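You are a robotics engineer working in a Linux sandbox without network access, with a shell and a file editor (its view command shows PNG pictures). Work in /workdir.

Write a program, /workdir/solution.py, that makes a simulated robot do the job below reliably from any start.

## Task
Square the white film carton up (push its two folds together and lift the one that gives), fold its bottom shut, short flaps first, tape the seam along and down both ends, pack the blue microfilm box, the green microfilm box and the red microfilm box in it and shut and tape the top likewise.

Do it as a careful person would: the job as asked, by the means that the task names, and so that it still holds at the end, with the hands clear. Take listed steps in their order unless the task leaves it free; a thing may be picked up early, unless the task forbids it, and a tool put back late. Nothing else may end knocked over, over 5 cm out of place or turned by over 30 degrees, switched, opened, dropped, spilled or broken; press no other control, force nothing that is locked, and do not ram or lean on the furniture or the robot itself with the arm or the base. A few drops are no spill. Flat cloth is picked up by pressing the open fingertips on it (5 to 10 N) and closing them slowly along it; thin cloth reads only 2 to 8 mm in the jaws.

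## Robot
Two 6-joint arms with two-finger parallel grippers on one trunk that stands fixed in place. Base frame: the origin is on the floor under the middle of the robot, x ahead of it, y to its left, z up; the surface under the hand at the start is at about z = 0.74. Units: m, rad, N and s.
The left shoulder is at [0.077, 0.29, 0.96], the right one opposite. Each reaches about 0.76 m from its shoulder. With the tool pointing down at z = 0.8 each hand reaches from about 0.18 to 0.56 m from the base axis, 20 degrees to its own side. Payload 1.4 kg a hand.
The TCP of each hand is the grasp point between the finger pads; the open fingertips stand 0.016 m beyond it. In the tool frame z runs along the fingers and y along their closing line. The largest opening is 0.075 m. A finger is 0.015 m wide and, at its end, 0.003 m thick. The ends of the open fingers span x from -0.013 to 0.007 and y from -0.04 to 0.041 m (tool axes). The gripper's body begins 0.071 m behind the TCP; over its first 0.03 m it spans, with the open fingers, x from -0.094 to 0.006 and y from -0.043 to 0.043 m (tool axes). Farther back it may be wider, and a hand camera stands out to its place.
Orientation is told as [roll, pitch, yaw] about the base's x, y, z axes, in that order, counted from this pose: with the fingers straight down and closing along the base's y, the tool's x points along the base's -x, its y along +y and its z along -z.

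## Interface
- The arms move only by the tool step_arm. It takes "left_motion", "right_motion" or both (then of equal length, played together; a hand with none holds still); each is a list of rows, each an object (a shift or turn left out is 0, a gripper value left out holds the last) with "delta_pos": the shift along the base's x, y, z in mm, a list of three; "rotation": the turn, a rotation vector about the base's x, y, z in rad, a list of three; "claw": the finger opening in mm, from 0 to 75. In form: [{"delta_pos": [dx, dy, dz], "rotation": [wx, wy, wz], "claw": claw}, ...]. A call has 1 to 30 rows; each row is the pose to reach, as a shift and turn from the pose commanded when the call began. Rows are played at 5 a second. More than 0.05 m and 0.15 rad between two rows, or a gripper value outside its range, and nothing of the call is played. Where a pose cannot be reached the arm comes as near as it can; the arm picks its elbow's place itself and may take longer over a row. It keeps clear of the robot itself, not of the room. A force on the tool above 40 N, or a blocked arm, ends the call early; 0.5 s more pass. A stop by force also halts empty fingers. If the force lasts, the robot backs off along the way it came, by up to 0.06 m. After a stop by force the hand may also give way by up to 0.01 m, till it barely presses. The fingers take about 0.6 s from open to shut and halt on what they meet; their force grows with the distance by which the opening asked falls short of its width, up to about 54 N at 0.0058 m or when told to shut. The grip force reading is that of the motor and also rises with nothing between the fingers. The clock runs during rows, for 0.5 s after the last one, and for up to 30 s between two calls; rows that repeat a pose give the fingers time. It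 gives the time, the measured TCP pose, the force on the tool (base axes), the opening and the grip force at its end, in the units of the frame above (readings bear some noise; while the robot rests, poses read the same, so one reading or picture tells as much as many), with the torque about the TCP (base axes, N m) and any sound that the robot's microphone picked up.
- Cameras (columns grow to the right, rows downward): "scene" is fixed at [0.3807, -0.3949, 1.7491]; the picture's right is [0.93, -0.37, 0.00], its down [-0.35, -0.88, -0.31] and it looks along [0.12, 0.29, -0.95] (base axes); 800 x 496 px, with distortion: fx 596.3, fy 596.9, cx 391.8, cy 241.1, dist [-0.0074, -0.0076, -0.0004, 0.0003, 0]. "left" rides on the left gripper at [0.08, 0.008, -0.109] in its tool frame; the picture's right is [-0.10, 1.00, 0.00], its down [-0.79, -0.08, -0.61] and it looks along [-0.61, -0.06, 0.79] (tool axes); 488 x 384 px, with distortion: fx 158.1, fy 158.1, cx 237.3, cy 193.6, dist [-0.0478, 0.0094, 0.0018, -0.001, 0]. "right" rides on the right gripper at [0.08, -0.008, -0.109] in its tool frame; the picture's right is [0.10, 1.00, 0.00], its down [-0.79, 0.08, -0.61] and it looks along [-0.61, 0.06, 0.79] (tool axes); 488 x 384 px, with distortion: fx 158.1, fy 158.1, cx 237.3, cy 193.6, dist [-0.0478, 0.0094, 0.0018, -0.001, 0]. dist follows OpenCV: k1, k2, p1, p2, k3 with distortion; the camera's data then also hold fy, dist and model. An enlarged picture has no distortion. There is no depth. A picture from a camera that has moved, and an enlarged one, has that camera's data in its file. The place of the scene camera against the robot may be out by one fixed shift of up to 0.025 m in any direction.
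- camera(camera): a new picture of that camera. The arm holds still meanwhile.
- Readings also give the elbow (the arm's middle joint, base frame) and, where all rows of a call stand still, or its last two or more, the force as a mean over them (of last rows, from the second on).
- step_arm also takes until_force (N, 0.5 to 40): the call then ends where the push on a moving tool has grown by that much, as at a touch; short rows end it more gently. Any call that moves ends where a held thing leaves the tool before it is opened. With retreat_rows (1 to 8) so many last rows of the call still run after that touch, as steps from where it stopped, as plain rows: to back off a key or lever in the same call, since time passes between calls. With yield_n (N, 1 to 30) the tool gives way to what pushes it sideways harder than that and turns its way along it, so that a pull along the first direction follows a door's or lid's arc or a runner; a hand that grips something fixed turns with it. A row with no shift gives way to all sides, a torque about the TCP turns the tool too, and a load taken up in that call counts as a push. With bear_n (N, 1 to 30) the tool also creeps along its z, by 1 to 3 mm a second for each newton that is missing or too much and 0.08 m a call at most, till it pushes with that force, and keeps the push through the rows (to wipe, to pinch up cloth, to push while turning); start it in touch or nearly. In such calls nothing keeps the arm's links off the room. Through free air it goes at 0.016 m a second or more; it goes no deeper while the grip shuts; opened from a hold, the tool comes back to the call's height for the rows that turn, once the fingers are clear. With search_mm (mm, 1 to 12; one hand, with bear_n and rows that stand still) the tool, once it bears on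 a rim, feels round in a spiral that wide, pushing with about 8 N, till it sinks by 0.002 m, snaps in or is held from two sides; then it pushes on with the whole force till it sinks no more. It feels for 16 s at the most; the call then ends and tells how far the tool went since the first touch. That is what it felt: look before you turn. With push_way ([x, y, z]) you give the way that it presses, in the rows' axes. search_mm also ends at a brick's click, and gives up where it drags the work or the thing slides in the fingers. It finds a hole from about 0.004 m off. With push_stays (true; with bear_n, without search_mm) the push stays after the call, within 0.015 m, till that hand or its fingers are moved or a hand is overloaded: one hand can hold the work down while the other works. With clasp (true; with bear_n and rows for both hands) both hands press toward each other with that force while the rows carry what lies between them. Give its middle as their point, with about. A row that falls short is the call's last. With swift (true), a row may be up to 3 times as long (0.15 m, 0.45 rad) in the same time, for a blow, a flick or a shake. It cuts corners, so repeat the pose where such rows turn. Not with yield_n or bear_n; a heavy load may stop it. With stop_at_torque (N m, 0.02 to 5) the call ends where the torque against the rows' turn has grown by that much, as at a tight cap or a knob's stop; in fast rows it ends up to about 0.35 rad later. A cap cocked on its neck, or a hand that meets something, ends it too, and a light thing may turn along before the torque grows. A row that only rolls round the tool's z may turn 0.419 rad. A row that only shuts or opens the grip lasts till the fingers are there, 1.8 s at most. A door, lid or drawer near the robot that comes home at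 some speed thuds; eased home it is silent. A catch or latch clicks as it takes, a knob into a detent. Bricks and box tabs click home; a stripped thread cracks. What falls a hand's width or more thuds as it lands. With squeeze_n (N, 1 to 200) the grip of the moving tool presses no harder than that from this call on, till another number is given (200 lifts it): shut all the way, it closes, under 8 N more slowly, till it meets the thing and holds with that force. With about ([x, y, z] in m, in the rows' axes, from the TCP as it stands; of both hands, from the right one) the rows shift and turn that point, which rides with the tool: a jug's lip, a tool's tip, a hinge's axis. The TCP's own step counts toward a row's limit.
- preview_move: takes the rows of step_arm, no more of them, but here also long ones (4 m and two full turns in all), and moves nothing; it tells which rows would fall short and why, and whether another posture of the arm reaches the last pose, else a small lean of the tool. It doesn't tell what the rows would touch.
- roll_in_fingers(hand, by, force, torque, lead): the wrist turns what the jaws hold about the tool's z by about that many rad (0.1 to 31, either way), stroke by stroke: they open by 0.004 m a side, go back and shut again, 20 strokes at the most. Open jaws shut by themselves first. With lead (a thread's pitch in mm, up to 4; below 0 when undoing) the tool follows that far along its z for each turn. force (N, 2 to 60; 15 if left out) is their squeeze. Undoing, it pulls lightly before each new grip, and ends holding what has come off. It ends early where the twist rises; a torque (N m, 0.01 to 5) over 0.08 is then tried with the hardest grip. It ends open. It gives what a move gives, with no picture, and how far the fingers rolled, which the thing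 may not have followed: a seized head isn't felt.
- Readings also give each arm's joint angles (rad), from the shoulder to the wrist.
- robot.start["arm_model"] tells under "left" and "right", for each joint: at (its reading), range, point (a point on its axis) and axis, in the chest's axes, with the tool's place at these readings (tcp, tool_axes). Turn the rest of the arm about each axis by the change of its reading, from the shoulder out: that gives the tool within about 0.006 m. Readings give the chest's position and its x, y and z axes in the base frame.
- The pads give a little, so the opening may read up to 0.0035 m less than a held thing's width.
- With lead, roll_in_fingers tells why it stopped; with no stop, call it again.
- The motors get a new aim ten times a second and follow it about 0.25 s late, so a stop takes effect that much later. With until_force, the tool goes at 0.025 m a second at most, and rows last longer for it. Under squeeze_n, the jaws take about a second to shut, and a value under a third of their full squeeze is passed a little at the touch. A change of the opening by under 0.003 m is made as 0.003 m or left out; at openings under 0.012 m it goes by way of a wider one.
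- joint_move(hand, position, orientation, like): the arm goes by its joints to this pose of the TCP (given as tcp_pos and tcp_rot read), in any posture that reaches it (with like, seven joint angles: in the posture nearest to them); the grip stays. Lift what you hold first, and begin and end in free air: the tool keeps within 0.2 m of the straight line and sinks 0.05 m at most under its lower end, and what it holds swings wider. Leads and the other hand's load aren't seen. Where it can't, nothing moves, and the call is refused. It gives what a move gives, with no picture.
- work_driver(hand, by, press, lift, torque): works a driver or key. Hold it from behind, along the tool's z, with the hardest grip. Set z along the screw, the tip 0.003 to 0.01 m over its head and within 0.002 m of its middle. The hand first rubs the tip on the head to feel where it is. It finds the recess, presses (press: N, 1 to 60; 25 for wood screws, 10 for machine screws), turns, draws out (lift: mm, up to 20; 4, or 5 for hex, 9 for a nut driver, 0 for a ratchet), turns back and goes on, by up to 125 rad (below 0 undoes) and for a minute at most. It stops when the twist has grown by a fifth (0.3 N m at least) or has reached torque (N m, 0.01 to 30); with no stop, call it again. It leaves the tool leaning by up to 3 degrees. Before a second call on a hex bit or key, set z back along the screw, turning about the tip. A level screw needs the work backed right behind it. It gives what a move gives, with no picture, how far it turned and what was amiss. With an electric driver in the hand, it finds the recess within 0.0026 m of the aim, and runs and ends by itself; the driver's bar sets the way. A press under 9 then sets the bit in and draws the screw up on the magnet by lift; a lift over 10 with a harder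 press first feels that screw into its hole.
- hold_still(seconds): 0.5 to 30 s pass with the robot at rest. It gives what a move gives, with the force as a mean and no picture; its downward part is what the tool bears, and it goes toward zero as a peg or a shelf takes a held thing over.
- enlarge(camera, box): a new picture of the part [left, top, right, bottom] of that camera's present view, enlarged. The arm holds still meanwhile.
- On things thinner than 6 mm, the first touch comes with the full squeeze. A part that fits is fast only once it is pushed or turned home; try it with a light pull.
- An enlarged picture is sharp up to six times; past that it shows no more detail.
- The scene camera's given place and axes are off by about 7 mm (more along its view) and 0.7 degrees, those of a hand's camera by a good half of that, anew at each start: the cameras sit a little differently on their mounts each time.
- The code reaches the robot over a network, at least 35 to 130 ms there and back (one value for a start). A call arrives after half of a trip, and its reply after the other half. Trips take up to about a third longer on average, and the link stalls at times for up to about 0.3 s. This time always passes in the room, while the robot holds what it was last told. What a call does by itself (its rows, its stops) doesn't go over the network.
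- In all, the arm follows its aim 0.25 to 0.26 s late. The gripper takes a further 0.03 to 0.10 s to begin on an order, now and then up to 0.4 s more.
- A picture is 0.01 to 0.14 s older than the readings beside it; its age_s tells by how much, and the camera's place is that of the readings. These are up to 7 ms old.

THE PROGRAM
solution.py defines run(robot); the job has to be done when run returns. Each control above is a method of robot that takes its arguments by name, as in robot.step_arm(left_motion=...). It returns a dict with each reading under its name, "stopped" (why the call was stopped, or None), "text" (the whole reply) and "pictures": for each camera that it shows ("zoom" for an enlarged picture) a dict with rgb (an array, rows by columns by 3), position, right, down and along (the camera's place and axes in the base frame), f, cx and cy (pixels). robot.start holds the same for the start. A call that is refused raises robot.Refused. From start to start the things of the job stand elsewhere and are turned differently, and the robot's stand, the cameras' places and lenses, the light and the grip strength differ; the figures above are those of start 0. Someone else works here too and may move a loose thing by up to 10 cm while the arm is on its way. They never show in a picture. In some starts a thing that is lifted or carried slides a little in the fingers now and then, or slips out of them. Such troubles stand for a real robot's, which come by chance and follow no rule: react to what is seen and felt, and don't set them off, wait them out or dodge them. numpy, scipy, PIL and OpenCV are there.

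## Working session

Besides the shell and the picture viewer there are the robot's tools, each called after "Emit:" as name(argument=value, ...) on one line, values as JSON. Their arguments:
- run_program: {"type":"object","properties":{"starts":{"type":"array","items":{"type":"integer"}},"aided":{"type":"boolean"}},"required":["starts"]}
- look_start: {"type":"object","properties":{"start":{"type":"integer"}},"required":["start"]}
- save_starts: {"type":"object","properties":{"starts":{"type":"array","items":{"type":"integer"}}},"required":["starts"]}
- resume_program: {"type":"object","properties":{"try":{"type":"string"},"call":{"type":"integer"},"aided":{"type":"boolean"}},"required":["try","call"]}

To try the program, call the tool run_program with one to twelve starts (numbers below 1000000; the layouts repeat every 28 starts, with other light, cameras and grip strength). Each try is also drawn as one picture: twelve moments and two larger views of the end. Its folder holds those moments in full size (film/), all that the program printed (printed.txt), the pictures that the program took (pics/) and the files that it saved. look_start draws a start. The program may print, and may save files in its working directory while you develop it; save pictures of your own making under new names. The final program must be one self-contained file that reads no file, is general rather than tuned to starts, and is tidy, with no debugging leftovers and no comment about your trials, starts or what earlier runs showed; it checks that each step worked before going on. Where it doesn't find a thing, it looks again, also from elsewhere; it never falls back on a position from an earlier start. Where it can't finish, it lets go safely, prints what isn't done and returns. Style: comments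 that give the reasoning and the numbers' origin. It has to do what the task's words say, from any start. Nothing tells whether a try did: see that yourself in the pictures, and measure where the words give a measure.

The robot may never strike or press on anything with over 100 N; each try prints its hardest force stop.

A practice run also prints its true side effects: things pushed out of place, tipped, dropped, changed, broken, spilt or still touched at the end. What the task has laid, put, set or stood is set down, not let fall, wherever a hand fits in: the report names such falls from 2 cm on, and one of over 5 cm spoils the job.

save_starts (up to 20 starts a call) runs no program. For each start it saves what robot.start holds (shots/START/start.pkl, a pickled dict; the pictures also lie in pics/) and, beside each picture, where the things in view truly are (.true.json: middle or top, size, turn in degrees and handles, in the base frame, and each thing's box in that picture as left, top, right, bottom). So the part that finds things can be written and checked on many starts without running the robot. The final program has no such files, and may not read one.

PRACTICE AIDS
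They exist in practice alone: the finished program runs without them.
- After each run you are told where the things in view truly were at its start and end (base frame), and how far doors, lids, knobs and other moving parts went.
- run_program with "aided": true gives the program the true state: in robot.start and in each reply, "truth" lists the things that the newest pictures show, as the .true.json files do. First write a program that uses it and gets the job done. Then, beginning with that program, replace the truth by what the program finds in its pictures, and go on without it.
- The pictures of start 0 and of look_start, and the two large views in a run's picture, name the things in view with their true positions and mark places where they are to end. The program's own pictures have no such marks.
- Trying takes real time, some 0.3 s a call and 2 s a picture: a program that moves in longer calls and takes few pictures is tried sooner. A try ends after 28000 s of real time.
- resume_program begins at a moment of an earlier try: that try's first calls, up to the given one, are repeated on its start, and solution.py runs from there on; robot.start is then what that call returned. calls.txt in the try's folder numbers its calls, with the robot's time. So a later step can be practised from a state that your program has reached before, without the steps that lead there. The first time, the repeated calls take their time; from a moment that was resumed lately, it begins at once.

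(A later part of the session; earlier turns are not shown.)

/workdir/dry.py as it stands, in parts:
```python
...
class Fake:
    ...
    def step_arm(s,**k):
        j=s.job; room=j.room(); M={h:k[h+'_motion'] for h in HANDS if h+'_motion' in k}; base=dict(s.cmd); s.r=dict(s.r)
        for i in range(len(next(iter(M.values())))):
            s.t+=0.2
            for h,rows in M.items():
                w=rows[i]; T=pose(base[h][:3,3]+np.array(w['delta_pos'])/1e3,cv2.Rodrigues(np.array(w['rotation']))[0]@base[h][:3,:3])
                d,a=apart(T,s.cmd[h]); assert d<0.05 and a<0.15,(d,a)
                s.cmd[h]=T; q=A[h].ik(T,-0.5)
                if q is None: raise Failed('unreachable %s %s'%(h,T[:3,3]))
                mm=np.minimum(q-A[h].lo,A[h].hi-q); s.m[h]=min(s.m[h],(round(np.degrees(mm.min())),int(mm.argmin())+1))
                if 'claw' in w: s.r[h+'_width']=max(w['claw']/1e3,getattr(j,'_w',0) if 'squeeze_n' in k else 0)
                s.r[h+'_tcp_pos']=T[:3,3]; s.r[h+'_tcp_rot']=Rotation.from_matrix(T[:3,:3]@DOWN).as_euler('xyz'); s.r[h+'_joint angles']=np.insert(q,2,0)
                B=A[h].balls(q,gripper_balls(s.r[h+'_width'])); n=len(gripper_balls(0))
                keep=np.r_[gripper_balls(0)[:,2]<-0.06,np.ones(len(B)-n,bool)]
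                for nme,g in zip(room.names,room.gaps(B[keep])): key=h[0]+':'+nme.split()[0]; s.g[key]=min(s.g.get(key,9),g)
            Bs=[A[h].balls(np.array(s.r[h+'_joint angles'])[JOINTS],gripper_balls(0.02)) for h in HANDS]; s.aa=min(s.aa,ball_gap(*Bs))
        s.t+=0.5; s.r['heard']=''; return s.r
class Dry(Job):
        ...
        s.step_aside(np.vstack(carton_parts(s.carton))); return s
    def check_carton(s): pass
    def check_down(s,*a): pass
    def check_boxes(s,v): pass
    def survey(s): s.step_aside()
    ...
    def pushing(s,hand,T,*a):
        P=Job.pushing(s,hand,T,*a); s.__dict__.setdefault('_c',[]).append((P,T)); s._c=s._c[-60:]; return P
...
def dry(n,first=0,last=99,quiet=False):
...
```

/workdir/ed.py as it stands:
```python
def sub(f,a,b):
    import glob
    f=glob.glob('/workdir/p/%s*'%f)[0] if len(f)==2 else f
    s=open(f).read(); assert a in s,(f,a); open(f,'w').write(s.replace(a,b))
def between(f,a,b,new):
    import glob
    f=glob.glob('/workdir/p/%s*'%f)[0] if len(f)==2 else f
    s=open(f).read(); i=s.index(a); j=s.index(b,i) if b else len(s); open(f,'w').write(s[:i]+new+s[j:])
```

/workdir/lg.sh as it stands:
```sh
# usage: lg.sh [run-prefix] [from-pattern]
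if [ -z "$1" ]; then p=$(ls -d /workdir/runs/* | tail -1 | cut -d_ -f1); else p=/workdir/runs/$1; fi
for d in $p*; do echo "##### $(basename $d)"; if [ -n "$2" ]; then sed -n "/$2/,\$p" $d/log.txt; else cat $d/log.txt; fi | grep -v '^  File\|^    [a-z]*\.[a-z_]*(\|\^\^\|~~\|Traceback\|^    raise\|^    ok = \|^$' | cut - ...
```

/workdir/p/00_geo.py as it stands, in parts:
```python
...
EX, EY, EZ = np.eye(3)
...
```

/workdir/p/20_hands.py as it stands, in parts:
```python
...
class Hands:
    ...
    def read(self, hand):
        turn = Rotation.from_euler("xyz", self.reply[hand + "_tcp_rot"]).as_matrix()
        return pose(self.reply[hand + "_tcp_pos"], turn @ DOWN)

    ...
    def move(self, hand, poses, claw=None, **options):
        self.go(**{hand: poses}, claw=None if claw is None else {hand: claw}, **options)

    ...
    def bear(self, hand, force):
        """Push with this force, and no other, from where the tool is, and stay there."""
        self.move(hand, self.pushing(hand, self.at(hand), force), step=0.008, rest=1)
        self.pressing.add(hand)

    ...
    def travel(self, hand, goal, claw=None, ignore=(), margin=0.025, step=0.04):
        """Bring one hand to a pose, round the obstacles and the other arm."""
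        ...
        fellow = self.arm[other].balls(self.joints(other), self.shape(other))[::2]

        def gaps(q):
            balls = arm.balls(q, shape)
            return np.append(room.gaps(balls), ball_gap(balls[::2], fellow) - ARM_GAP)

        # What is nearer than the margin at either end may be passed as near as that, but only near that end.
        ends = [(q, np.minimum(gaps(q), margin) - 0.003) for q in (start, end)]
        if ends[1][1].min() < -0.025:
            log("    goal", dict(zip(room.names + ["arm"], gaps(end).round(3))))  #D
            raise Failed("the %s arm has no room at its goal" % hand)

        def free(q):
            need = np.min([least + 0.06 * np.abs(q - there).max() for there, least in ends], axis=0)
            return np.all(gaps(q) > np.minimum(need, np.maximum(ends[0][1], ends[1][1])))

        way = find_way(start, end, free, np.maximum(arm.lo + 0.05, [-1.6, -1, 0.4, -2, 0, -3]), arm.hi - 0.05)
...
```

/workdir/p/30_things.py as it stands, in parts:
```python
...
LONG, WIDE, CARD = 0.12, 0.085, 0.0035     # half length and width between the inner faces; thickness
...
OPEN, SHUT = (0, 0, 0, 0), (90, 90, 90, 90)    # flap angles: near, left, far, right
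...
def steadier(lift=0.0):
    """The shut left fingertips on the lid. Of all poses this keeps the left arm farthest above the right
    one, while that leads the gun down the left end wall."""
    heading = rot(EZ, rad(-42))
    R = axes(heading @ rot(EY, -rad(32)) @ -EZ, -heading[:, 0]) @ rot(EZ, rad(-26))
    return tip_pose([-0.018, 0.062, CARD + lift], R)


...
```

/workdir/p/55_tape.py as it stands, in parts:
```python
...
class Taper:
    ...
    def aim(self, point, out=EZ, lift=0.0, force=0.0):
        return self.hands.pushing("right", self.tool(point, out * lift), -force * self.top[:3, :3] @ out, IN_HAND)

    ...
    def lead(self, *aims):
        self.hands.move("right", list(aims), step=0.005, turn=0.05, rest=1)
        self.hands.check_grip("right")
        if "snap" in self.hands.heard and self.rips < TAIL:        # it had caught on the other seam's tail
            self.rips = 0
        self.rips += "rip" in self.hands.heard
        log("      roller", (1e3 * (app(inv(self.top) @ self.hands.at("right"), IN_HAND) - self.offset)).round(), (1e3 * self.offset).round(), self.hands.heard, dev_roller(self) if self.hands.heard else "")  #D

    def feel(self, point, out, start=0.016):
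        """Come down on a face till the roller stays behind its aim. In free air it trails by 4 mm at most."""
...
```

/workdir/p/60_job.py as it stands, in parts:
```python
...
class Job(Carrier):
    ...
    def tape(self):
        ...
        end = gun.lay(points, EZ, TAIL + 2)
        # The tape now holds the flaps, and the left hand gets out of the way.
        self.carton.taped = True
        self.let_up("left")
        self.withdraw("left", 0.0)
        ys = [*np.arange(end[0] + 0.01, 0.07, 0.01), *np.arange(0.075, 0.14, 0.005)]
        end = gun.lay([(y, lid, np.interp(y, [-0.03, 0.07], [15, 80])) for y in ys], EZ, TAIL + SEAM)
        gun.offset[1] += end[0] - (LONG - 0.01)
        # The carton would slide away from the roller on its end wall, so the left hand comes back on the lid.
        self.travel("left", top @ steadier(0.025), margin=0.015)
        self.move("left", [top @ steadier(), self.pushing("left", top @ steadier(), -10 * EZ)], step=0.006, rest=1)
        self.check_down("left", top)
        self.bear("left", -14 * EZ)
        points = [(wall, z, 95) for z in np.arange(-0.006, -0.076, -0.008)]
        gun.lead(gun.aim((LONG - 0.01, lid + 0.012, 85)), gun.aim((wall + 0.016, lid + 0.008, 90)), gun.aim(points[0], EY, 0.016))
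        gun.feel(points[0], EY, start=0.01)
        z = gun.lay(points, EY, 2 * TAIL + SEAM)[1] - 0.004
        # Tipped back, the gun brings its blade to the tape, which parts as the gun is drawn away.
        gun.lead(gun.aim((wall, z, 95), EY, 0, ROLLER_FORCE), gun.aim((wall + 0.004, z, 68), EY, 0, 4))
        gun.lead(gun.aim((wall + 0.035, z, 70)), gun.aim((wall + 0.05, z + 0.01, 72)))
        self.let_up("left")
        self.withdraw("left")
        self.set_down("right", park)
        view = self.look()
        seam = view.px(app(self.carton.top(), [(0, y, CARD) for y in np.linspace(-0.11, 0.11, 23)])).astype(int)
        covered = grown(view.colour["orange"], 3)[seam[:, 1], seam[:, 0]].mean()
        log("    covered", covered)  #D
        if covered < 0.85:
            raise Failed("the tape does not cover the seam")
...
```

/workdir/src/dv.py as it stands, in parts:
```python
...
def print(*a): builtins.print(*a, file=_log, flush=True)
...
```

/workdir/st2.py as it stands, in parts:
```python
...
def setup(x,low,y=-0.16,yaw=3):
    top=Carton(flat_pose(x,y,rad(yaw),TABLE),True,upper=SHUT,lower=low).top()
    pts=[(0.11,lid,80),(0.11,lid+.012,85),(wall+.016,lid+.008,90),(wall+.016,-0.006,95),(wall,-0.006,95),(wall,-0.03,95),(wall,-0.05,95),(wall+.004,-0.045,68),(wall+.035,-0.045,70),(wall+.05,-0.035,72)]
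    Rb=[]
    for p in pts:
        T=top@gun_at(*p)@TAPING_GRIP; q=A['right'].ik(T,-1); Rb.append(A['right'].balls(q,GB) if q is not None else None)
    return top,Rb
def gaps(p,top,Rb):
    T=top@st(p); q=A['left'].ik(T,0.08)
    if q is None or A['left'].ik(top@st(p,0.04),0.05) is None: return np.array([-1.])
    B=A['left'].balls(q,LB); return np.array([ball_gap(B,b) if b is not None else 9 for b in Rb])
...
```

```bash
cd /workdir && cat > st3.py <<'E'
exec(open('st2.py').read().split("if __name__")[0])
S=[setup(x,OPEN) for x in (0.43,0.48)]; S2=[(t,[np.vstack(R)[::2]]) for t,R in S]
for xl in (-0.025,-0.035):
    r=de(lambda p:-min(gaps(p,*s).min() for s in S2),[(-70,-20),(20,32),(-60,30),(xl,0),(0.0,0.08)],seed=1,maxiter=15,popsize=8,polish=False)
    print(r.x,-r.fun,*[(1e3*gaps(r.x,*s)).round() for s in S])
E
OMP_NUM_THREADS=1 timeout 500 python3 st3.py & 
cd /workdir && sed 's/s.aa=min(s.aa,ball_gap(\*Bs))/s.aa=min(s.aa,ball_gap(*Bs)); ball_gap(*Bs)<0.024 and print(round(s.t,1),list(M),round(ball_gap(*Bs),3),*[app(inv(j.carton.top()),s.cmd[h][:3,3]) for h in HANDS])/' dry.py > dry2.py; E=0.38 OMP_NUM_THREADS=1 python3 dry2.py 1 6 6 | cut -c1-200 | tail -40; wait
```

```text
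[-24.935  31.158  11.058  -0.013   0.033] -1.0 [-1000.] [-1000.]
[-24.935  31.158  11.058  -0.018   0.033] -1.0 [-1000.] [-1000.]
407.1 ['left'] 0.017 [-0.018  0.079  0.071] [0.008 0.293 0.082]
407.3 ['left'] 0.014 [-0.024  0.067  0.042] [0.008 0.293 0.082]
408.0 ['left'] 0.016 [-0.024  0.067  0.037] [0.008 0.293 0.082]
408.2 ['left'] 0.017 [-0.024  0.067  0.032] [0.008 0.293 0.082]
408.4 ['left'] 0.019 [-0.024  0.067  0.027] [0.008 0.293 0.082]
408.6 ['left'] 0.02 [-0.024  0.068  0.022] [0.008 0.293 0.082]
408.8 ['left'] 0.021 [-0.024  0.068  0.017] [0.008 0.293 0.082]
409.0 ['left'] 0.021 [-0.027  0.071  0.013] [0.008 0.293 0.082]
409.2 ['left'] 0.02 [-0.029  0.074  0.009] [0.008 0.293 0.082]
409.4 ['left'] 0.019 [-0.032  0.077  0.004] [0.008 0.293 0.082]
409.6 ['left'] 0.019 [-0.034  0.08   0.   ] [0.008 0.293 0.082]
409.8 ['left'] 0.019 [-0.034  0.08   0.   ] [0.008 0.293 0.082]
410.5 ['left'] 0.018 [-0.037  0.084 -0.005] [0.008 0.293 0.082]
410.7 ['left'] 0.017 [-0.04   0.088 -0.009] [0.008 0.293 0.082]
410.9 ['left'] 0.016 [-0.043  0.092 -0.014] [0.008 0.293 0.082]
411.1 ['left'] 0.015 [-0.046  0.096 -0.019] [0.008 0.293 0.082]
411.3 ['left'] 0.015 [-0.046  0.096 -0.019] [0.008 0.293 0.082]
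412.0 ['right'] 0.016 [-0.046  0.096 -0.019] [0.008 0.294 0.082]
412.2 ['right'] 0.016 [-0.046  0.096 -0.019] [0.008 0.295 0.083]
412.4 ['right'] 0.017 [-0.046  0.096 -0.019] [0.008 0.296 0.084]
412.6 ['right'] 0.017 [-0.046  0.096 -0.019] [0.008 0.296 0.085]
412.8 ['right'] 0.018 [-0.046  0.096 -0.019] [0.008 0.297 0.086]
413.0 ['right'] 0.019 [-0.046  0.096 -0.019] [0.008 0.301 0.084]
413.2 ['right'] 0.021 [-0.046  0.096 -0.019] [0.008 0.305 0.082]
413.4 ['right'] 0.023 [-0.046  0.096 -0.019] [0.008 0.31  0.08 ]
438.1 ['right'] 0.023 [-0.046  0.096 -0.019] [0.008 0.352 0.058]
438.3 ['right'] 0.021 [-0.046  0.096 -0.019] [0.008 0.357 0.059]
438.5 ['right'] 0.021 [-0.046  0.096 -0.019] [0.008 0.357 0.059]
439.2 ['left'] 0.021 [-0.046  0.096 -0.019] [0.008 0.357 0.059]
439.4 ['left'] 0.021 [-0.046  0.096 -0.019] [0.008 0.357 0.059]
440.1 ['left'] 0.02 [-0.046  0.096 -0.011] [0.008 0.357 0.059]
440.3 ['left'] 0.018 [-0.046  0.096 -0.003] [0.008 0.357 0.059]
440.5 ['left'] 0.015 [-0.046  0.096  0.005] [0.008 0.357 0.059]
440.7 ['left'] 0.01 [-0.046  0.096  0.013] [0.008 0.357 0.059]
440.9 ['left'] 0.004 [-0.046  0.096  0.021] [0.008 0.357 0.059]
441.6 ['left'] 0.021 [-0.045  0.096  0.051] [0.008 0.357 0.059]
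1 6 taping the bottom t=464 cpu=4.3 (14, 4) (4, 4) arms 4 {} 
```

```bash
cd /workdir && python3 - <<'E'
from ed import *
between('60','''        # The carton would slide away from the roller''','''        gun.feel(points[0], EY''','''        points = [(wall, z, 95) for z in np.arange(-0.006, -0.076, -0.008)]
        gun.lead(gun.aim((LONG - 0.01, lid + 0.012, 85)), gun.aim((wall + 0.016, lid + 0.008, 90)), gun.aim(points[0], EY, 0.016))
        # The carton would slide away from the roller on its end wall, so the left hand comes back on the lid.
        self.travel("left", top @ steadier(0.025), margin=0.015)
        self.move("left", [top @ steadier(), self.pushing("left", top @ steadier(), -10 * EZ)], step=0.006, rest=1)
        self.check_down("left", top)
        self.bear("left", -14 * EZ)
''')
sub('60','''        gun.lead(gun.aim((wall + 0.035, z, 70)), gun.aim((wall + 0.05, z + 0.01, 72)))
''','''        gun.lead(gun.aim((wall + 0.03, z, 72)), gun.aim((wall + 0.035, z + 0.01, 85)))
''')
sub('20','ends[1][1].min() < -0.025','ends[1][1].min() < -0.015')
sub('/workdir/dry.py',"    def check_carton(s): pass\n","    def check_carton(s): pass\n    def bear(s,hand,f): s.pressing.add(hand)\n")
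E
sed 's/s.aa=min(s.aa,ball_gap(\*Bs))/s.aa=min(s.aa,ball_gap(*Bs)); ball_gap(*Bs)<0.027 and print(round(s.t,1),list(M),round(ball_gap(*Bs),3),*[app(inv(j.carton.top()),s.cmd[h][:3,3]) for h in HANDS])/' dry.py > dry2.py; E=0.38 OMP_NUM_THREADS=1 python3 dry2.py 1 6 6 | cut -c1-200 | tail -20 & OMP_NUM_THREADS=1 python3 dry2.py 3 6 6 | cut -c1-200 | tail -20; wait
```

```text
1 6 taping the bottom t=459 cpu=4.1 (17, 4) (4, 4) arms 32 {} 
3 6 taping the bottom t=490 cpu=4.5 (21, 4) (5, 4) arms 33 {} 
```

```bash
cd /workdir && sed -i 's/dev_roller(self) if self.hands.heard else "")/dev_roller(self) if self.hands.heard and self.rips % 3 == 0 else "")/' p/55_tape.py && OPT="{'retry':1,'true':1}" python3 mk.py
```

```text
(no output)
```

Emit:
run_program(starts=[101,102,103,104,105,106,113,114], aided=true)

```text
start 101: the program ran to its end; ended at 1222 s after 557 calls; force stops 0; side effects: none; picture: runs/088_start101/film.png
truly, at the start (base frame, m): blue microfilm box middle [0.399, 0.298, 0.789], turned 108.0 degrees; white film carton inside top [0.411, -0.033, 0.828], turned -98.0 degrees; green microfilm box middle [0.367, 0.154, 0.789], turned 35.0 degrees; red microfilm box middle [0.536, 0.299, 0.789], turned -79.0 degrees; white film carton left bottom flap middle [0.371, 0.009, 0.749], turned to 0.0 degrees (shut 90.0, open 0.0); white film carton front bottom flap middle [0.362, -0.025, 0.742], turned to 0.0 degrees (shut 90.0, open 0.0); white film carton back bottom flap middle [0.338, -0.194, 0.752], turned to 0.0 degrees (shut 90.0, open 0.0); white film carton left wall middle [0.468, -0.005, 0.749], turned to 2.0 degrees (shut 90.0, open 0.0); white film carton right bottom flap middle [0.337, -0.229, 0.745], turned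 to -0.0 degrees (shut 90.0, open 0.0); white film carton back wall middle [0.438, -0.208, 0.752], turned to 178.0 degrees (shut 90.0, open 0.0); white film carton left top flap middle [0.564, -0.02, 0.749], turned to 0.0 degrees (shut 90.0, open 0.0); white film carton front top flap middle [0.563, -0.055, 0.742], turned to 0.0 degrees (shut 90.0, open 0.0); white film carton back top flap middle [0.538, -0.223, 0.752], turned to 0.0 degrees (shut 90.0, open 0.0)
truly, at the end (base frame, m): white film carton middle [0.51, -0.172, 0.8], turned -85.0 degrees; red microfilm box middle [0.406, -0.119, 0.796], turned 4.0 degrees; white film carton right top flap middle [0.431, -0.256, 0.854], turned to 90.0 degrees (shut 90.0, open 0.0); white film carton right wall middle [0.434, -0.299, 0.8], turned to 91.0 degrees (shut 90.0, open 0.0); white film carton back top flap middle [0.38, -0.18, 0.858], turned to 90.3 degrees (shut 90.0, open 0.0); white film carton back wall middle [0.337, -0.184, 0.8], turned to 89.0 degrees (shut 90.0, open 0.0); red tape gun middle [0.476, -0.418, 0.769], turned -1.0 degrees; white film carton front top flap middle [0.467, -0.176, 0.858], turned to 90.2 degrees (shut 90.0, open 0.0); white film carton left top flap middle [0.416, -0.1, 0.854], turned to 90.0 degrees (shut 90.0, open 0.0); white film carton left wall middle [0.413, -0.057, 0.8], turned to 91.0 degrees (shut 90.0, open 0.0)
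truly, parts that move: white film carton left bottom flap turns from 90 (shut) to 0 (open) degrees: 0 at the start, 0 to 101.5 on the way, 89.7 at the end; white film carton front bottom flap turns from 90 (shut) to 0 (open) degrees: 0 at the start, -1.5 to 90.3 on the way, 90 at the end; white film carton back bottom flap turns from 90 (shut) to 0 (open) degrees: 0 at the start, -14.3 to 90.3 on the way, 90 at the end; white film carton left wall turns from 90 (shut) to 0 (open) degrees: 2 at the start, 2 to 134.2 on the way, 91 at the end; white film carton right bottom flap turns from 90 (shut) to 0 (open) degrees: -0 at the start, -0 to 99.9 on the way, 89.7 at the end; white film carton back wall turns from 90 (shut) to 0 (open) degrees: 178 at the start, 45.8 to 178 on the way, 89 at the end; white film carton left top flap turns from 90 (shut) to 0 (open) degrees: 0 at the start, -0.1 to 95.1 on the way, 90 at the end; white film carton front top flap turns from 90 (shut) to 0 (open) degrees: 0 at the start, -14.8 to 90.3 on the way, 90.2 at the end
ok t=1222

start 102: the program ran to its end; ended at 1164 s after 533 calls; force stops 2, the hardest at 40 N; side effects: none; picture: runs/088_start102/film.png
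truly, at the start (base frame, m): white film carton middle [0.49, -0.165, 0.742], turned -90.0 degrees; blue microfilm box middle [0.598, 0.175, 0.789], turned 159.0 degrees; white film carton inside top [0.438, -0.165, 0.828], turned -90.0 degrees; green microfilm box middle [0.369, 0.087, 0.789], turned 62.0 degrees; red microfilm box middle [0.611, 0.024, 0.789], turned 95.0 degrees; white film carton left bottom flap middle [0.393, -0.13, 0.749], turned to 0.0 degrees (shut 90.0, open 0.0); white film carton front bottom flap middle [0.389, -0.165, 0.742], turned to 0.0 degrees (shut 90.0, open 0.0); white film carton left wall middle [0.49, -0.13, 0.749], turned to 2.0 degrees (shut 90.0, open 0.0); white film carton back bottom flap middle [0.389, -0.335, 0.752], turned to 0.0 degrees (shut 90.0, open 0.0); white film carton back wall middle [0.49, -0.335, 0.752], turned to 178.0 degrees (shut 90.0, open 0.0); white film carton left top flap middle [0.587, -0.13, 0.749], turned to 0.0 degrees (shut 90.0, open 0.0); white film carton front top flap middle [0.591, -0.165, 0.742], turned to 0.0 degrees (shut 90.0, open 0.0); white film carton back top flap middle [0.591, -0.335, 0.752], turned to 0.0 degrees (shut 90.0, open 0.0)
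truly, at the end (base frame, m): white film carton middle [0.514, -0.153, 0.8], turned -85.0 degrees; blue microfilm box middle [0.422, -0.222, 0.796], turned 4.0 degrees; green microfilm box middle [0.413, -0.161, 0.792], turned -177.0 degrees; white film carton right top flap middle [0.435, -0.237, 0.855], turned to 88.4 degrees (shut 90.0, open 0.0); white film carton right wall middle [0.437, -0.28, 0.8], turned to 91.2 degrees (shut 90.0, open 0.0); white film carton back top flap middle [0.375, -0.161, 0.884], turned to 52.6 degrees (shut 90.0, open 0.0); white film carton back wall middle [0.341, -0.163, 0.8], turned to 88.8 degrees (shut 90.0, open 0.0); white film carton front top flap middle [0.48, -0.156, 0.884], turned to 52.6 degrees (shut 90.0, open 0.0); red tape gun middle [0.534, -0.534, 0.769], turned 120.0 degrees; white film carton left top flap middle [0.42, -0.08, 0.855], turned to 88.4 degrees (shut 90.0, open 0.0); white film carton left wall middle [0.418, -0.037, 0.8], turned to 91.2 degrees (shut 90.0, open 0.0)
truly, parts that move: white film carton left bottom flap turns from 90 (shut) to 0 (open) degrees: 0 at the start, 0 to 103.4 on the way, 89.7 at the end; white film carton front bottom flap turns from 90 (shut) to 0 (open) degrees: 0 at the start, -1.1 to 90.3 on the way, 90 at the end; white film carton left wall turns from 90 (shut) to 0 (open) degrees: 2 at the start, 2 to 134.9 on the way, 91.2 at the end; white film carton back bottom flap turns from 90 (shut) to 0 (open) degrees: 0 at the start, -11.6 to 90.3 on the way, 90 at the end; white film carton back wall turns from 90 (shut) to 0 (open) degrees: 178 at the start, 45.1 to 178 on the way, 88.8 at the end; white film carton left top flap turns from 90 (shut) to 0 (open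) degrees: 0 at the start, 0 to 95.4 on the way, 88.4 at the end; white film carton front top flap turns from 90 (shut) to 0 (open) degrees: 0 at the start, -13 to 90.3 on the way, 52.6 at the end; white film carton back top flap turns from 90 (shut) to 0 (open) degrees: 0 at the start, 0 to 90.3 on the way, 52.6 at the end
Trouble with taping the top: a move was cut short: stopped in row 24 (left hand): the force on the tool passed its limit at 40 N (the readings are from after the stop); the commanded pose is now the measured one.
Trouble with taping the top: a move was cut short: stopped in row 17 (left hand): the force on the tool passed its limit at 40 N (the readings are from after the stop); the commanded pose is now the measured one.
Trouble with taping the top: no grip reaches the tape gun.
Trouble with taping the top: no grip reaches the tape gun.

start 103: the program ran to its end; ended at 1415 s after 650 calls; force stops 0; side effects: none; picture: runs/088_start103/film.png
truly, at the start (base frame, m): white film carton middle [0.44, -0.182, 0.742], turned -84.0 degrees; blue microfilm box middle [0.407, 0.163, 0.789], turned -13.0 degrees; white film carton inside top [0.388, -0.187, 0.828], turned -84.0 degrees; green microfilm box middle [0.456, 0.026, 0.789], turned -47.0 degrees; red microfilm box middle [0.57, 0.226, 0.789], turned 107.0 degrees; white film carton left bottom flap middle [0.34, -0.157, 0.749], turned to 0.0 degrees (shut 90.0, open 0.0); white film carton front bottom flap middle [0.339, -0.192, 0.742], turned to 0.0 degrees (shut 90.0, open 0.0); white film carton left wall middle [0.437, -0.147, 0.749], turned to 2.0 degrees (shut 90.0, open 0.0); white film carton back bottom flap middle [0.356, -0.361, 0.752], turned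 to 0.0 degrees (shut 90.0, open 0.0); white film carton left top flap middle [0.534, -0.138, 0.749], turned to 0.0 degrees (shut 90.0, open 0.0); white film carton front top flap middle [0.541, -0.172, 0.742], turned to 0.0 degrees (shut 90.0, open 0.0); white film carton back wall middle [0.457, -0.351, 0.752], turned to 178.0 degrees (shut 90.0, open 0.0)
truly, at the end (base frame, m): white film carton middle [0.522, -0.158, 0.8], turned -86.0 degrees; red microfilm box middle [0.415, -0.102, 0.796], turned -178.0 degrees; white film carton right top flap middle [0.442, -0.241, 0.854], turned to 90.0 degrees (shut 90.0, open 0.0); white film carton right wall middle [0.444, -0.284, 0.8], turned to 91.2 degrees (shut 90.0, open 0.0); white film carton back top flap middle [0.391, -0.164, 0.858], turned to 90.3 degrees (shut 90.0, open 0.0); white film carton back wall middle [0.348, -0.167, 0.8], turned to 88.8 degrees (shut 90.0, open 0.0); white film carton front top flap middle [0.479, -0.161, 0.858], turned to 89.9 degrees (shut 90.0, open 0.0); red tape gun middle [0.491, -0.551, 0.769], turned 29.0 degrees; white film carton left top flap middle [0.428, -0.084, 0.854], turned to 90.0 degrees (shut 90.0, open 0.0); white film carton left wall middle [0.426, -0.041, 0.8], turned to 91.2 degrees (shut 90.0, open 0.0)
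truly, parts that move: white film carton left bottom flap turns from 90 (shut) to 0 (open) degrees: 0 at the start, 0 to 99.9 on the way, 89.7 at the end; white film carton front bottom flap turns from 90 (shut) to 0 (open) degrees: 0 at the start, -0.4 to 90.3 on the way, 90 at the end; white film carton left wall turns from 90 (shut) to 0 (open) degrees: 2 at the start, 2 to 134.5 on the way, 91.2 at the end; white film carton back bottom flap turns from 90 (shut) to 0 (open) degrees: 0 at the start, -14.1 to 90.3 on the way, 90 at the end; white film carton left top flap turns from 90 (shut) to 0 (open) degrees: 0 at the start, -0.3 to 94.8 on the way, 90 at the end; white film carton front top flap turns from 90 (shut) to 0 (open) degrees: 0 at the start, -13 to 90.3 on the way, 89.9 at the end; white film carton back wall turns from 90 (shut) to 0 (open) degrees: 178 at the start, 45.5 to 178 on the way, 88.8 at the end; white film carton back top flap turns from 90 (shut) to 0 (open) degrees: 0 at the start, 0 to 90.3 on the way, 90.3 at the end
Trouble with taping the bottom: the tape has not taken all along.
ok t=1415

start 104: the program ran to its end; ended at 1345 s after 626 calls; force stops 0; side effects: film tape gun is still touched; picture: runs/088_start104/film.png
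truly, at the start (base frame, m): blue microfilm box middle [0.407, 0.159, 0.789], turned 9.0 degrees; white film carton inside top [0.386, -0.02, 0.828], turned -101.0 degrees; green microfilm box middle [0.347, 0.227, 0.789], turned 5.0 degrees; red microfilm box middle [0.556, 0.254, 0.789], turned 4.0 degrees; white film carton left bottom flap middle [0.348, 0.023, 0.749], turned to 0.0 degrees (shut 90.0, open 0.0); white film carton front bottom flap middle [0.337, -0.011, 0.742], turned to 0.0 degrees (shut 90.0, open 0.0); white film carton back bottom flap middle [0.306, -0.178, 0.752], turned to 0.0 degrees (shut 90.0, open 0.0); white film carton left wall middle [0.443, 0.005, 0.749], turned to 2.0 degrees (shut 90.0, open 0.0); white film carton back wall middle [0.406, -0.197, 0.752], turned to 178.0 degrees (shut 90.0, open 0.0); white film carton left top flap middle [0.539, -0.013, 0.749], turned to 0.0 degrees (shut 90.0, open 0.0); white film carton front top flap middle [0.537, -0.048, 0.742], turned to 0.0 degrees (shut 90.0, open 0.0); white film carton back top flap middle [0.506, -0.215, 0.752], turned to 0.0 degrees (shut 90.0, open 0.0)
truly, at the end (base frame, m): white film carton middle [0.506, -0.238, 0.8], turned -88.0 degrees; red tape gun middle [0.4, 0.016, 0.951], turned -89.0 degrees; white film carton left top flap middle [0.416, -0.163, 0.854], turned to 89.9 degrees (shut 90.0, open 0.0); white film carton left wall middle [0.414, -0.12, 0.8], turned to 89.9 degrees (shut 90.0, open 0.0); white film carton back top flap middle [0.376, -0.244, 0.858], turned to 90.2 degrees (shut 90.0, open 0.0); white film carton front top flap middle [0.463, -0.24, 0.858], turned to 90.0 degrees (shut 90.0, open 0.0); white film carton back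 wall middle [0.332, -0.246, 0.8], turned to 90.1 degrees (shut 90.0, open 0.0); white film carton right top flap middle [0.422, -0.321, 0.854], turned to 89.9 degrees (shut 90.0, open 0.0); white film carton right wall middle [0.424, -0.364, 0.8], turned to 89.9 degrees (shut 90.0, open 0.0)
truly, parts that move: white film carton left bottom flap turns from 90 (shut) to 0 (open) degrees: 0 at the start, 0 to 99.1 on the way, 89.7 at the end; white film carton front bottom flap turns from 90 (shut) to 0 (open) degrees: 0 at the start, -3.6 to 90.3 on the way, 90 at the end; white film carton back bottom flap turns from 90 (shut) to 0 (open) degrees: 0 at the start, -12.9 to 90.3 on the way, 90 at the end; white film carton left wall turns from 90 (shut) to 0 (open) degrees: 2 at the start, 2 to 134.1 on the way, 89.9 at the end; white film carton back wall turns from 90 (shut) to 0 (open) degrees: 178 at the start, 45.9 to 178 on the way, 90.1 at the end; white film carton left top flap turns from 90 (shut) to 0 (open) degrees: 0 at the start, -0.4 to 92.3 on the way, 89.9 at the end; white film carton front top flap turns from 90 (shut) to 0 (open) degrees: 0 at the start, -14.1 to 90.3 on the way, 90 at the end; white film carton back top flap turns from 90 (shut) to 0 (open) degrees: 0 at the start, 0 to 90.3 on the way, 90.2 at the end
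Trouble with squaring the carton: a move was cut short: out of reach.
Trouble with taping the top: a move was cut short: out of reach.
Trouble with taping the top: a move was cut short: out of reach.
Trouble with taping the top: a move was cut short: out of reach.
Trouble with taping the top: a pose is out of the right arm's reach.

start 105: the program ran to its end; ended at 1015 s after 503 calls; force stops 0; side effects: film tape gun is still touched; picture: runs/088_start105/film.png
truly, at the start (base frame, m): white film carton middle [0.355, -0.107, 0.742], turned -98.0 degrees; blue microfilm box middle [0.39, 0.113, 0.789], turned -151.0 degrees; white film carton inside top [0.303, -0.099, 0.828], turned -98.0 degrees; green microfilm box middle [0.376, 0.226, 0.789], turned 35.0 degrees; red microfilm box middle [0.53, 0.062, 0.789], turned -89.0 degrees; white film carton left bottom flap middle [0.264, -0.058, 0.749], turned to 0.0 degrees (shut 90.0, open 0.0); white film carton front bottom flap middle [0.255, -0.092, 0.742], turned to 0.0 degrees (shut 90.0, open 0.0); white film carton left wall middle [0.36, -0.072, 0.749], turned to 2.0 degrees (shut 90.0, open 0.0); white film carton back bottom flap middle [0.23, -0.26, 0.752], turned to 0.0 degrees (shut 90.0, open 0.0); white film carton left top flap middle [0.457, -0.086, 0.749], turned to 0.0 degrees (shut 90.0, open 0.0); white film carton back wall middle [0.33, -0.275, 0.752], turned to 178.0 degrees (shut 90.0, open 0.0); white film carton front top flap middle [0.455, -0.122, 0.742], turned to 0.0 degrees (shut 90.0, open 0.0); white film carton back top flap middle [0.431, -0.29, 0.752], turned to 0.0 degrees (shut 90.0, open 0.0)
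truly, at the end (base frame, m): white film carton middle [0.348, -0.184, 0.884], turned -91.0 degrees; blue microfilm box middle [0.371, 0.346, 0.789], turned -89.0 degrees; white film carton inside top [0.435, -0.186, 0.936], turned -91.0 degrees; green microfilm box middle [0.287, 0.347, 0.789], turned 91.0 degrees; red microfilm box middle [0.456, 0.349, 0.789], turned -90.0 degrees; red tape gun middle [0.435, 0.081, 1.012], turned -89.0 degrees; white film carton left wall middle [0.438, -0.062, 0.884], turned to 91.2 degrees (shut 90.0, open 0.0); white film carton left bottom flap middle [0.438, -0.105, 0.938], turned to 90.0 degrees (shut 90.0, open 0.0); white film carton left top flap middle [0.438, -0.062, 0.787], turned to -0.0 degrees (shut 90.0, open 0.0); white film carton back bottom flap middle [0.478, -0.183, 0.942], turned to 90.2 degrees (shut 90.0, open 0.0); white film carton front bottom flap middle [0.391, -0.185, 0.942], turned to 90.2 degrees (shut 90.0, open 0.0); white film carton back wall middle [0.522, -0.184, 0.884], turned to 88.8 degrees (shut 90.0, open 0.0); white film carton front top flap middle [0.348, -0.184, 0.783], turned to 0.1 degrees (shut 90.0, open 0.0); white film carton right bottom flap middle [0.432, -0.263, 0.938], turned to 90.0 degrees (shut 90.0, open 0.0)
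truly, parts that move: white film carton left bottom flap turns from 90 (shut) to 0 (open) degrees: 0 at the start, -0.1 to 101.2 on the way, 90 at the end; white film carton front bottom flap turns from 90 (shut) to 0 (open) degrees: 0 at the start, 0 to 90.3 on the way, 90.2 at the end; white film carton left wall turns from 90 (shut) to 0 (open) degrees: 2 at the start, 2 to 135 on the way, 91.2 at the end; white film carton back bottom flap turns from 90 (shut) to 0 (open) degrees: 0 at the start, -10.7 to 90.3 on the way, 90.2 at the end; white film carton left top flap turns from 90 (shut) to 0 (open) degrees: 0 at the start, 0 to 0 on the way, -0 at the end; white film carton back wall turns from 90 (shut) to 0 (open) degrees: 178 at the start, 45 to 178 on the way, 88.8 at the end; white film carton front top flap turns from 90 (shut) to 0 (open) degrees: 0 at the start, -1.6 to 2.2 on the way, 0.1 at the end; white film carton back top flap turns from 90 (shut) to 0 (open) degrees: 0 at the start, 0 to 4.2 on the way, 1.5 at the end
Trouble with taping the bottom: a move was cut short: stopped in row 4 (right hand): the held thing left the tool; the commanded pose is now the measured one.
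Trouble with taping the bottom: the tape has not taken all along.
Trouble with taping the bottom: the tape has not taken all along.
Trouble with taping the bottom: the tape has not taken all along.

start 106: the program ran to its end; ended at 1260 s after 561 calls; force stops 0; side effects: none; picture: runs/088_start106/film.png
truly, at the start (base frame, m): white film carton middle [0.479, -0.096, 0.742], turned -93.0 degrees; blue microfilm box middle [0.553, 0.131, 0.789], turned -164.0 degrees; white film carton inside top [0.427, -0.093, 0.828], turned -93.0 degrees; green microfilm box middle [0.406, 0.156, 0.789], turned 96.0 degrees; red microfilm box middle [0.549, 0.267, 0.789], turned -142.0 degrees; white film carton left bottom flap middle [0.384, -0.055, 0.749], turned to 0.0 degrees (shut 90.0, open 0.0); white film carton front bottom flap middle [0.378, -0.09, 0.742], turned to 0.0 degrees (shut 90.0, open 0.0); white film carton back bottom flap middle [0.368, -0.259, 0.752], turned to 0.0 degrees (shut 90.0, open 0.0); white film carton left wall middle [0.481, -0.061, 0.749], turned to 2.0 degrees (shut 90.0, open 0.0); white film carton back wall middle [0.469, -0.265, 0.752], turned to 178.0 degrees (shut 90.0, open 0.0); white film carton left top flap middle [0.578, -0.066, 0.749], turned to 0.0 degrees (shut 90.0, open 0.0); white film carton front top flap middle [0.58, -0.101, 0.742], turned to 0.0 degrees (shut 90.0, open 0.0)
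truly, at the end (base frame, m): white film carton middle [0.506, -0.173, 0.8], turned -89.0 degrees; red microfilm box middle [0.399, -0.113, 0.796], turned 1.0 degrees; white film carton right top flap middle [0.421, -0.252, 0.854], turned to 90.0 degrees (shut 90.0, open 0.0); white film carton right wall middle [0.421, -0.295, 0.8], turned to 91.0 degrees (shut 90.0, open 0.0); white film carton back top flap middle [0.375, -0.173, 0.858], turned to 90.3 degrees (shut 90.0, open 0.0); white film carton back wall middle [0.332, -0.174, 0.8], turned to 89.0 degrees (shut 90.0, open 0.0); white film carton front top flap middle [0.462, -0.174, 0.858], turned to 90.1 degrees (shut 90.0, open 0.0); white film carton left top flap middle [0.416, -0.095, 0.854], turned to 90.0 degrees (shut 90.0, open 0.0); red tape gun middle [0.526, -0.536, 0.769], turned 32.0 degrees; white film carton left wall middle [0.416, -0.052, 0.8], turned to 91.0 degrees (shut 90.0, open 0.0)
truly, parts that move: white film carton left bottom flap turns from 90 (shut) to 0 (open) degrees: 0 at the start, 0 to 101.6 on the way, 89.7 at the end; white film carton front bottom flap turns from 90 (shut) to 0 (open) degrees: 0 at the start, -0.7 to 90.3 on the way, 90 at the end; white film carton back bottom flap turns from 90 (shut) to 0 (open) degrees: 0 at the start, -13.5 to 90.3 on the way, 90 at the end; white film carton left wall turns from 90 (shut) to 0 (open) degrees: 2 at the start, 2 to 134.1 on the way, 91 at the end; white film carton back wall turns from 90 (shut) to 0 (open) degrees: 178 at the start, 45.9 to 178 on the way, 89 at the end; white film carton left top flap turns from 90 (shut) to 0 (open) degrees: 0 at the start, 0 to 95.3 on the way, 90 at the end; white film carton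 front top flap turns from 90 (shut) to 0 (open) degrees: 0 at the start, -13.9 to 90.3 on the way, 90.1 at the end; white film carton back top flap turns from 90 (shut) to 0 (open) degrees: 0 at the start, 0 to 90.3 on the way, 90.3 at the end
ok t=1260

start 113: the program ran to its end; ended at 1564 s after 782 calls; force stops 0; side effects: film tape gun is still touched; picture: runs/088_start113/film.png
truly, at the start (base frame, m): white film carton middle [0.516, -0.161, 0.742], turned -87.0 degrees; blue microfilm box middle [0.51, 0.204, 0.789], turned 26.0 degrees; white film carton inside top [0.464, -0.163, 0.828], turned -87.0 degrees; green microfilm box middle [0.625, 0.081, 0.789], turned 37.0 degrees; red microfilm box middle [0.638, 0.27, 0.789], turned 75.0 degrees; white film carton left bottom flap middle [0.417, -0.13, 0.749], turned to 0.0 degrees (shut 90.0, open 0.0); white film carton front bottom flap middle [0.414, -0.166, 0.742], turned to 0.0 degrees (shut 90.0, open 0.0); white film carton left wall middle [0.514, -0.126, 0.749], turned to 2.0 degrees (shut 90.0, open 0.0); white film carton back bottom flap middle [0.422, -0.335, 0.752], turned to 0.0 degrees (shut 90.0, open 0.0); white film carton back wall middle [0.523, -0.331, 0.752], turned to 178.0 degrees (shut 90.0, open 0.0); white film carton left top flap middle [0.611, -0.122, 0.749], turned to 0.0 degrees (shut 90.0, open 0.0)
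truly, at the end (base frame, m): white film carton middle [0.534, -0.167, 0.8], turned -88.0 degrees; red tape gun middle [0.432, 0.09, 0.927], turned -86.0 degrees; white film carton left wall middle [0.442, -0.048, 0.8], turned to 90.7 degrees (shut 90.0, open 0.0); white film carton left top flap middle [0.443, -0.091, 0.854], turned to 89.7 degrees (shut 90.0, open 0.0); white film carton back top flap middle [0.404, -0.17, 0.858], turned to 90.0 degrees (shut 90.0, open 0.0); white film carton front top flap middle [0.491, -0.169, 0.858], turned to 89.9 degrees (shut 90.0, open 0.0); white film carton back wall middle [0.361, -0.172, 0.8], turned to 89.3 degrees (shut 90.0, open 0.0); white film carton right top flap middle [0.451, -0.248, 0.854], turned to 89.7 degrees (shut 90.0, open 0.0)
truly, parts that move: white film carton left bottom flap turns from 90 (shut) to 0 (open) degrees: 0 at the start, -0.2 to 100.8 on the way, 89.7 at the end; white film carton front bottom flap turns from 90 (shut) to 0 (open) degrees: 0 at the start, -4 to 90.3 on the way, 90 at the end; white film carton left wall turns from 90 (shut) to 0 (open) degrees: 2 at the start, 2 to 129.4 on the way, 90.7 at the end; white film carton back bottom flap turns from 90 (shut) to 0 (open) degrees: 0 at the start, -14.4 to 90.3 on the way, 90 at the end; white film carton back wall turns from 90 (shut) to 0 (open) degrees: 178 at the start, 50.6 to 178 on the way, 89.3 at the end; white film carton left top flap turns from 90 (shut) to 0 (open) degrees: 0 at the start, -0.3 to 94.1 on the way, 89.7 at the end; white film carton back top flap turns from 90 (shut) to 0 (open) degrees: 0 at the start, 0 to 90.3 on the way, 90 at the end; white film carton front top flap turns from 90 (shut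) to 0 (open) degrees: 0 at the start, -14.5 to 90.3 on the way, 89.9 at the end
Trouble with taping the top: the tape has not taken all along.
Trouble with taping the top: the tape has not taken all along.
Trouble with taping the top: the tape has not taken all along.
Trouble with taping the top: the tape has not taken all along.

start 114: the program ran to its end; ended at 610 s after 274 calls; force stops 0; side effects: none; picture: runs/088_start114/film.png
truly, at the start (base frame, m): white film carton middle [0.469, -0.175, 0.742], turned -50.0 degrees; blue microfilm box middle [0.391, 0.169, 0.789], turned -16.0 degrees; white film carton inside top [0.429, -0.209, 0.828], turned -50.0 degrees; green microfilm box middle [0.416, 0.07, 0.789], turned 129.0 degrees; red microfilm box middle [0.543, 0.171, 0.789], turned -76.0 degrees; white film carton left bottom flap middle [0.372, -0.212, 0.749], turned to 0.0 degrees (shut 90.0, open 0.0); white film carton left wall middle [0.446, -0.149, 0.749], turned to 2.0 degrees (shut 90.0, open 0.0); white film carton front bottom flap middle [0.391, -0.241, 0.742], turned to 0.0 degrees (shut 90.0, open 0.0); white film carton left top flap middle [0.52, -0.085, 0.749], turned to 0.0 degrees (shut 90.0, open 0.0); white film carton front top flap middle [0.546, -0.11, 0.742], turned to 0.0 degrees (shut 90.0, open 0.0); white film carton back bottom flap middle [0.501, -0.37, 0.752], turned to 0.0 degrees (shut 90.0, open 0.0); white film carton back wall middle [0.579, -0.305, 0.752], turned to 178.0 degrees (shut 90.0, open 0.0)
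truly, at the end (base frame, m): white film carton middle [0.354, -0.149, 0.884], turned -93.0 degrees; blue microfilm box middle [0.426, 0.349, 0.789], turned -91.0 degrees; white film carton inside top [0.441, -0.153, 0.936], turned -93.0 degrees; green microfilm box middle [0.509, 0.346, 0.789], turned 89.0 degrees; red microfilm box middle [0.341, 0.349, 0.789], turned -91.0 degrees; red tape gun middle [0.346, -0.682, 0.769], turned 29.0 degrees; white film carton right wall middle [0.435, -0.275, 0.884], turned to 89.5 degrees (shut 90.0, open 0.0); white film carton right bottom flap middle [0.437, -0.232, 0.94], turned to 87.8 degrees (shut 90.0, open 0.0)
truly, parts that move: white film carton left bottom flap turns from 90 (shut) to 0 (open) degrees: 0 at the start, 0 to 100 on the way, 87.8 at the end; white film carton left wall turns from 90 (shut) to 0 (open) degrees: 2 at the start, 2 to 134.3 on the way, 89.5 at the end; white film carton front bottom flap turns from 90 (shut) to 0 (open) degrees: 0 at the start, -1.5 to 90.3 on the way, 52.4 at the end; white film carton left top flap turns from 90 (shut) to 0 (open) degrees: 0 at the start, 0 to 0 on the way, 0 at the end; white film carton front top flap turns from 90 (shut) to 0 (open) degrees: 0 at the start, -1.6 to 1.6 on the way, 0.2 at the end; white film carton back bottom flap turns from 90 (shut) to 0 (open) degrees: 0 at the start, -13.9 to 90.3 on the way, 52.5 at the end; white film carton back wall turns from 90 (shut) to 0 (open) degrees: 178 at the start, 45.7 to 178 on the way, 90.5 at the end; white film carton back top flap turns from 90 (shut) to 0 (open) degrees: 0 at the start, 0 to 4.5 on the way, 4.2 at the end
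Trouble with taping the bottom: the tape gun is not to be seen.
Trouble with taping the bottom: the tape gun is not to be seen.
Trouble with taping the bottom: the tape gun is not to be seen.
Trouble with taping the bottom: the tape gun is not to be seen.
```

```bash
cd /workdir && sh lg.sh 088_start102 "== 11" | cut -c1-200 | tail -45; sh lg.sh 088_start114 "== 6" | cut -c1-200 | head -30
```

```text
##### 088_start102
== 11 taping the top t=1028 cpu=42
    take gun [ 0.361 -0.67   0.55 ] [ 0.365 -0.669  0.593]
    width 0.0218
    check 0.001 0.0 2
      roller [ -3. -69.  31.] [0. 0. 0.]  
      roller [ -4. -70.  26.] [0. 0. 0.]  
      roller [ -4. -71.  20.] [0. 0. 0.]  
      roller [ -4. -70.  15.] [0. 0. 0.]  
      roller [ -0. -69.  14.] [0. 0. 0.]  
      roller [  5. -68.  14.] [0. 0. 0.]  
    felt TRUE [  7. -70.  14.] carton [ 2. 12.] 1
      roller [ -2. -69.  39.] [ 0.  0. -2.]  
      1062.2 heard: thud
      1062.2 STOP stopped in row 24 (left hand): the force on the tool passed its limit at 40 N (the readings are from after the stop); the commanded pose is now the me
    TROUBLE taping the top a move was cut short: stopped in row 24 (left hand): the force on the tool passed its limit at 40 N (the readings are from after the stop); the commanded pose is now the mea
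    set gun [ 0.364 -0.669  0.588] False
    carton [ 0.424 -0.168  0.057] 90.0 True 0.6 0.0
    take gun [ 0.455 -0.587  0.615] [ 0.447 -0.583  0.645]
    width 0.0218
    set gun [ 0.36  -0.67   0.524] [ 0.383 -0.648  0.553]
    take gun [ 0.364 -0.664  0.575] [ 0.361 -0.666  0.565]
    width 0.0218
    check 0.001 0.0 2
      roller [ -3. -66.  32.] [0. 0. 0.]  
      roller [ -3. -67.  26.] [0. 0. 0.]  
      roller [ -3. -67.  23.] [0. 0. 0.]  
      roller [ -3. -66.  17.] [0. 0. 0.]  
      roller [ -4. -66.  12.] [0. 0. 0.]  
      roller [ -3. -67.   6.] [0. 0. 0.]  
      roller [  2. -65.   6.] [0. 0. 0.]  
      roller [  6. -64.   6.] [0. 0. 0.]  
    felt TRUE [  9. -64.  14.] carton [ 3. 11.] 1
      roller [ -2. -67.  40.] [  0.   0. -10.]  
      1139.1 heard: thud
      1139.1 STOP stopped in row 17 (left hand): the force on the tool passed its limit at 40 N (the readings are from after the stop); the commanded pose is now the me
    TROUBLE taping the top a move was cut short: stopped in row 17 (left hand): the force on the tool passed its limit at 40 N (the readings are from after the stop); the commanded pose is now the mea
    carton [ 0.425 -0.165  0.057] 90.0 True 0.97 0.02
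    TROUBLE taping the top no grip reaches the tape gun
    carton [ 0.425 -0.165  0.057] 90.0 True 0.97 0.02
    TROUBLE taping the top no grip reaches the tape gun
    C [0.514, -0.153, 0.8] yaw -85.0 tilt 90 bab=90 bat=53 frb=90 frt=53 leb=90 let=88 lew=91 rib=90 rit=88 | b [0.422, -0.222, 0.796] 4 | g [0.413, -0.161, 0.792] -177 | r [0.412, -0.097, 0.796] -176
##### 088_start114
== 6 taping the bottom t=543 cpu=29
    take gun [ 0.36  -0.67   0.524] False
    TROUBLE taping the bottom the tape gun is not to be seen
    carton [ 0.44  -0.157  0.002] 90.0 True 0.76 0.0
    TROUBLE taping the bottom the tape gun is not to be seen
    carton [ 0.442 -0.148 -0.038] 90.0 True 0.84 0.09
    TROUBLE taping the bottom the tape gun is not to be seen
    carton [ 0.442 -0.148 -0.038] 90.0 True 0.84 0.09
    TROUBLE taping the bottom the tape gun is not to be seen
    C [0.354, -0.149, 0.884] yaw -93.0 tilt 90 bab=52 bat=4 frb=52 leb=88 lew=90 rib=88 | b [0.426, 0.349, 0.789] -91 | g [0.509, 0.346, 0.789] 89 | r [0.341, 0.349, 0.789] -91 | G [0.346, -0.682, 0.7
```

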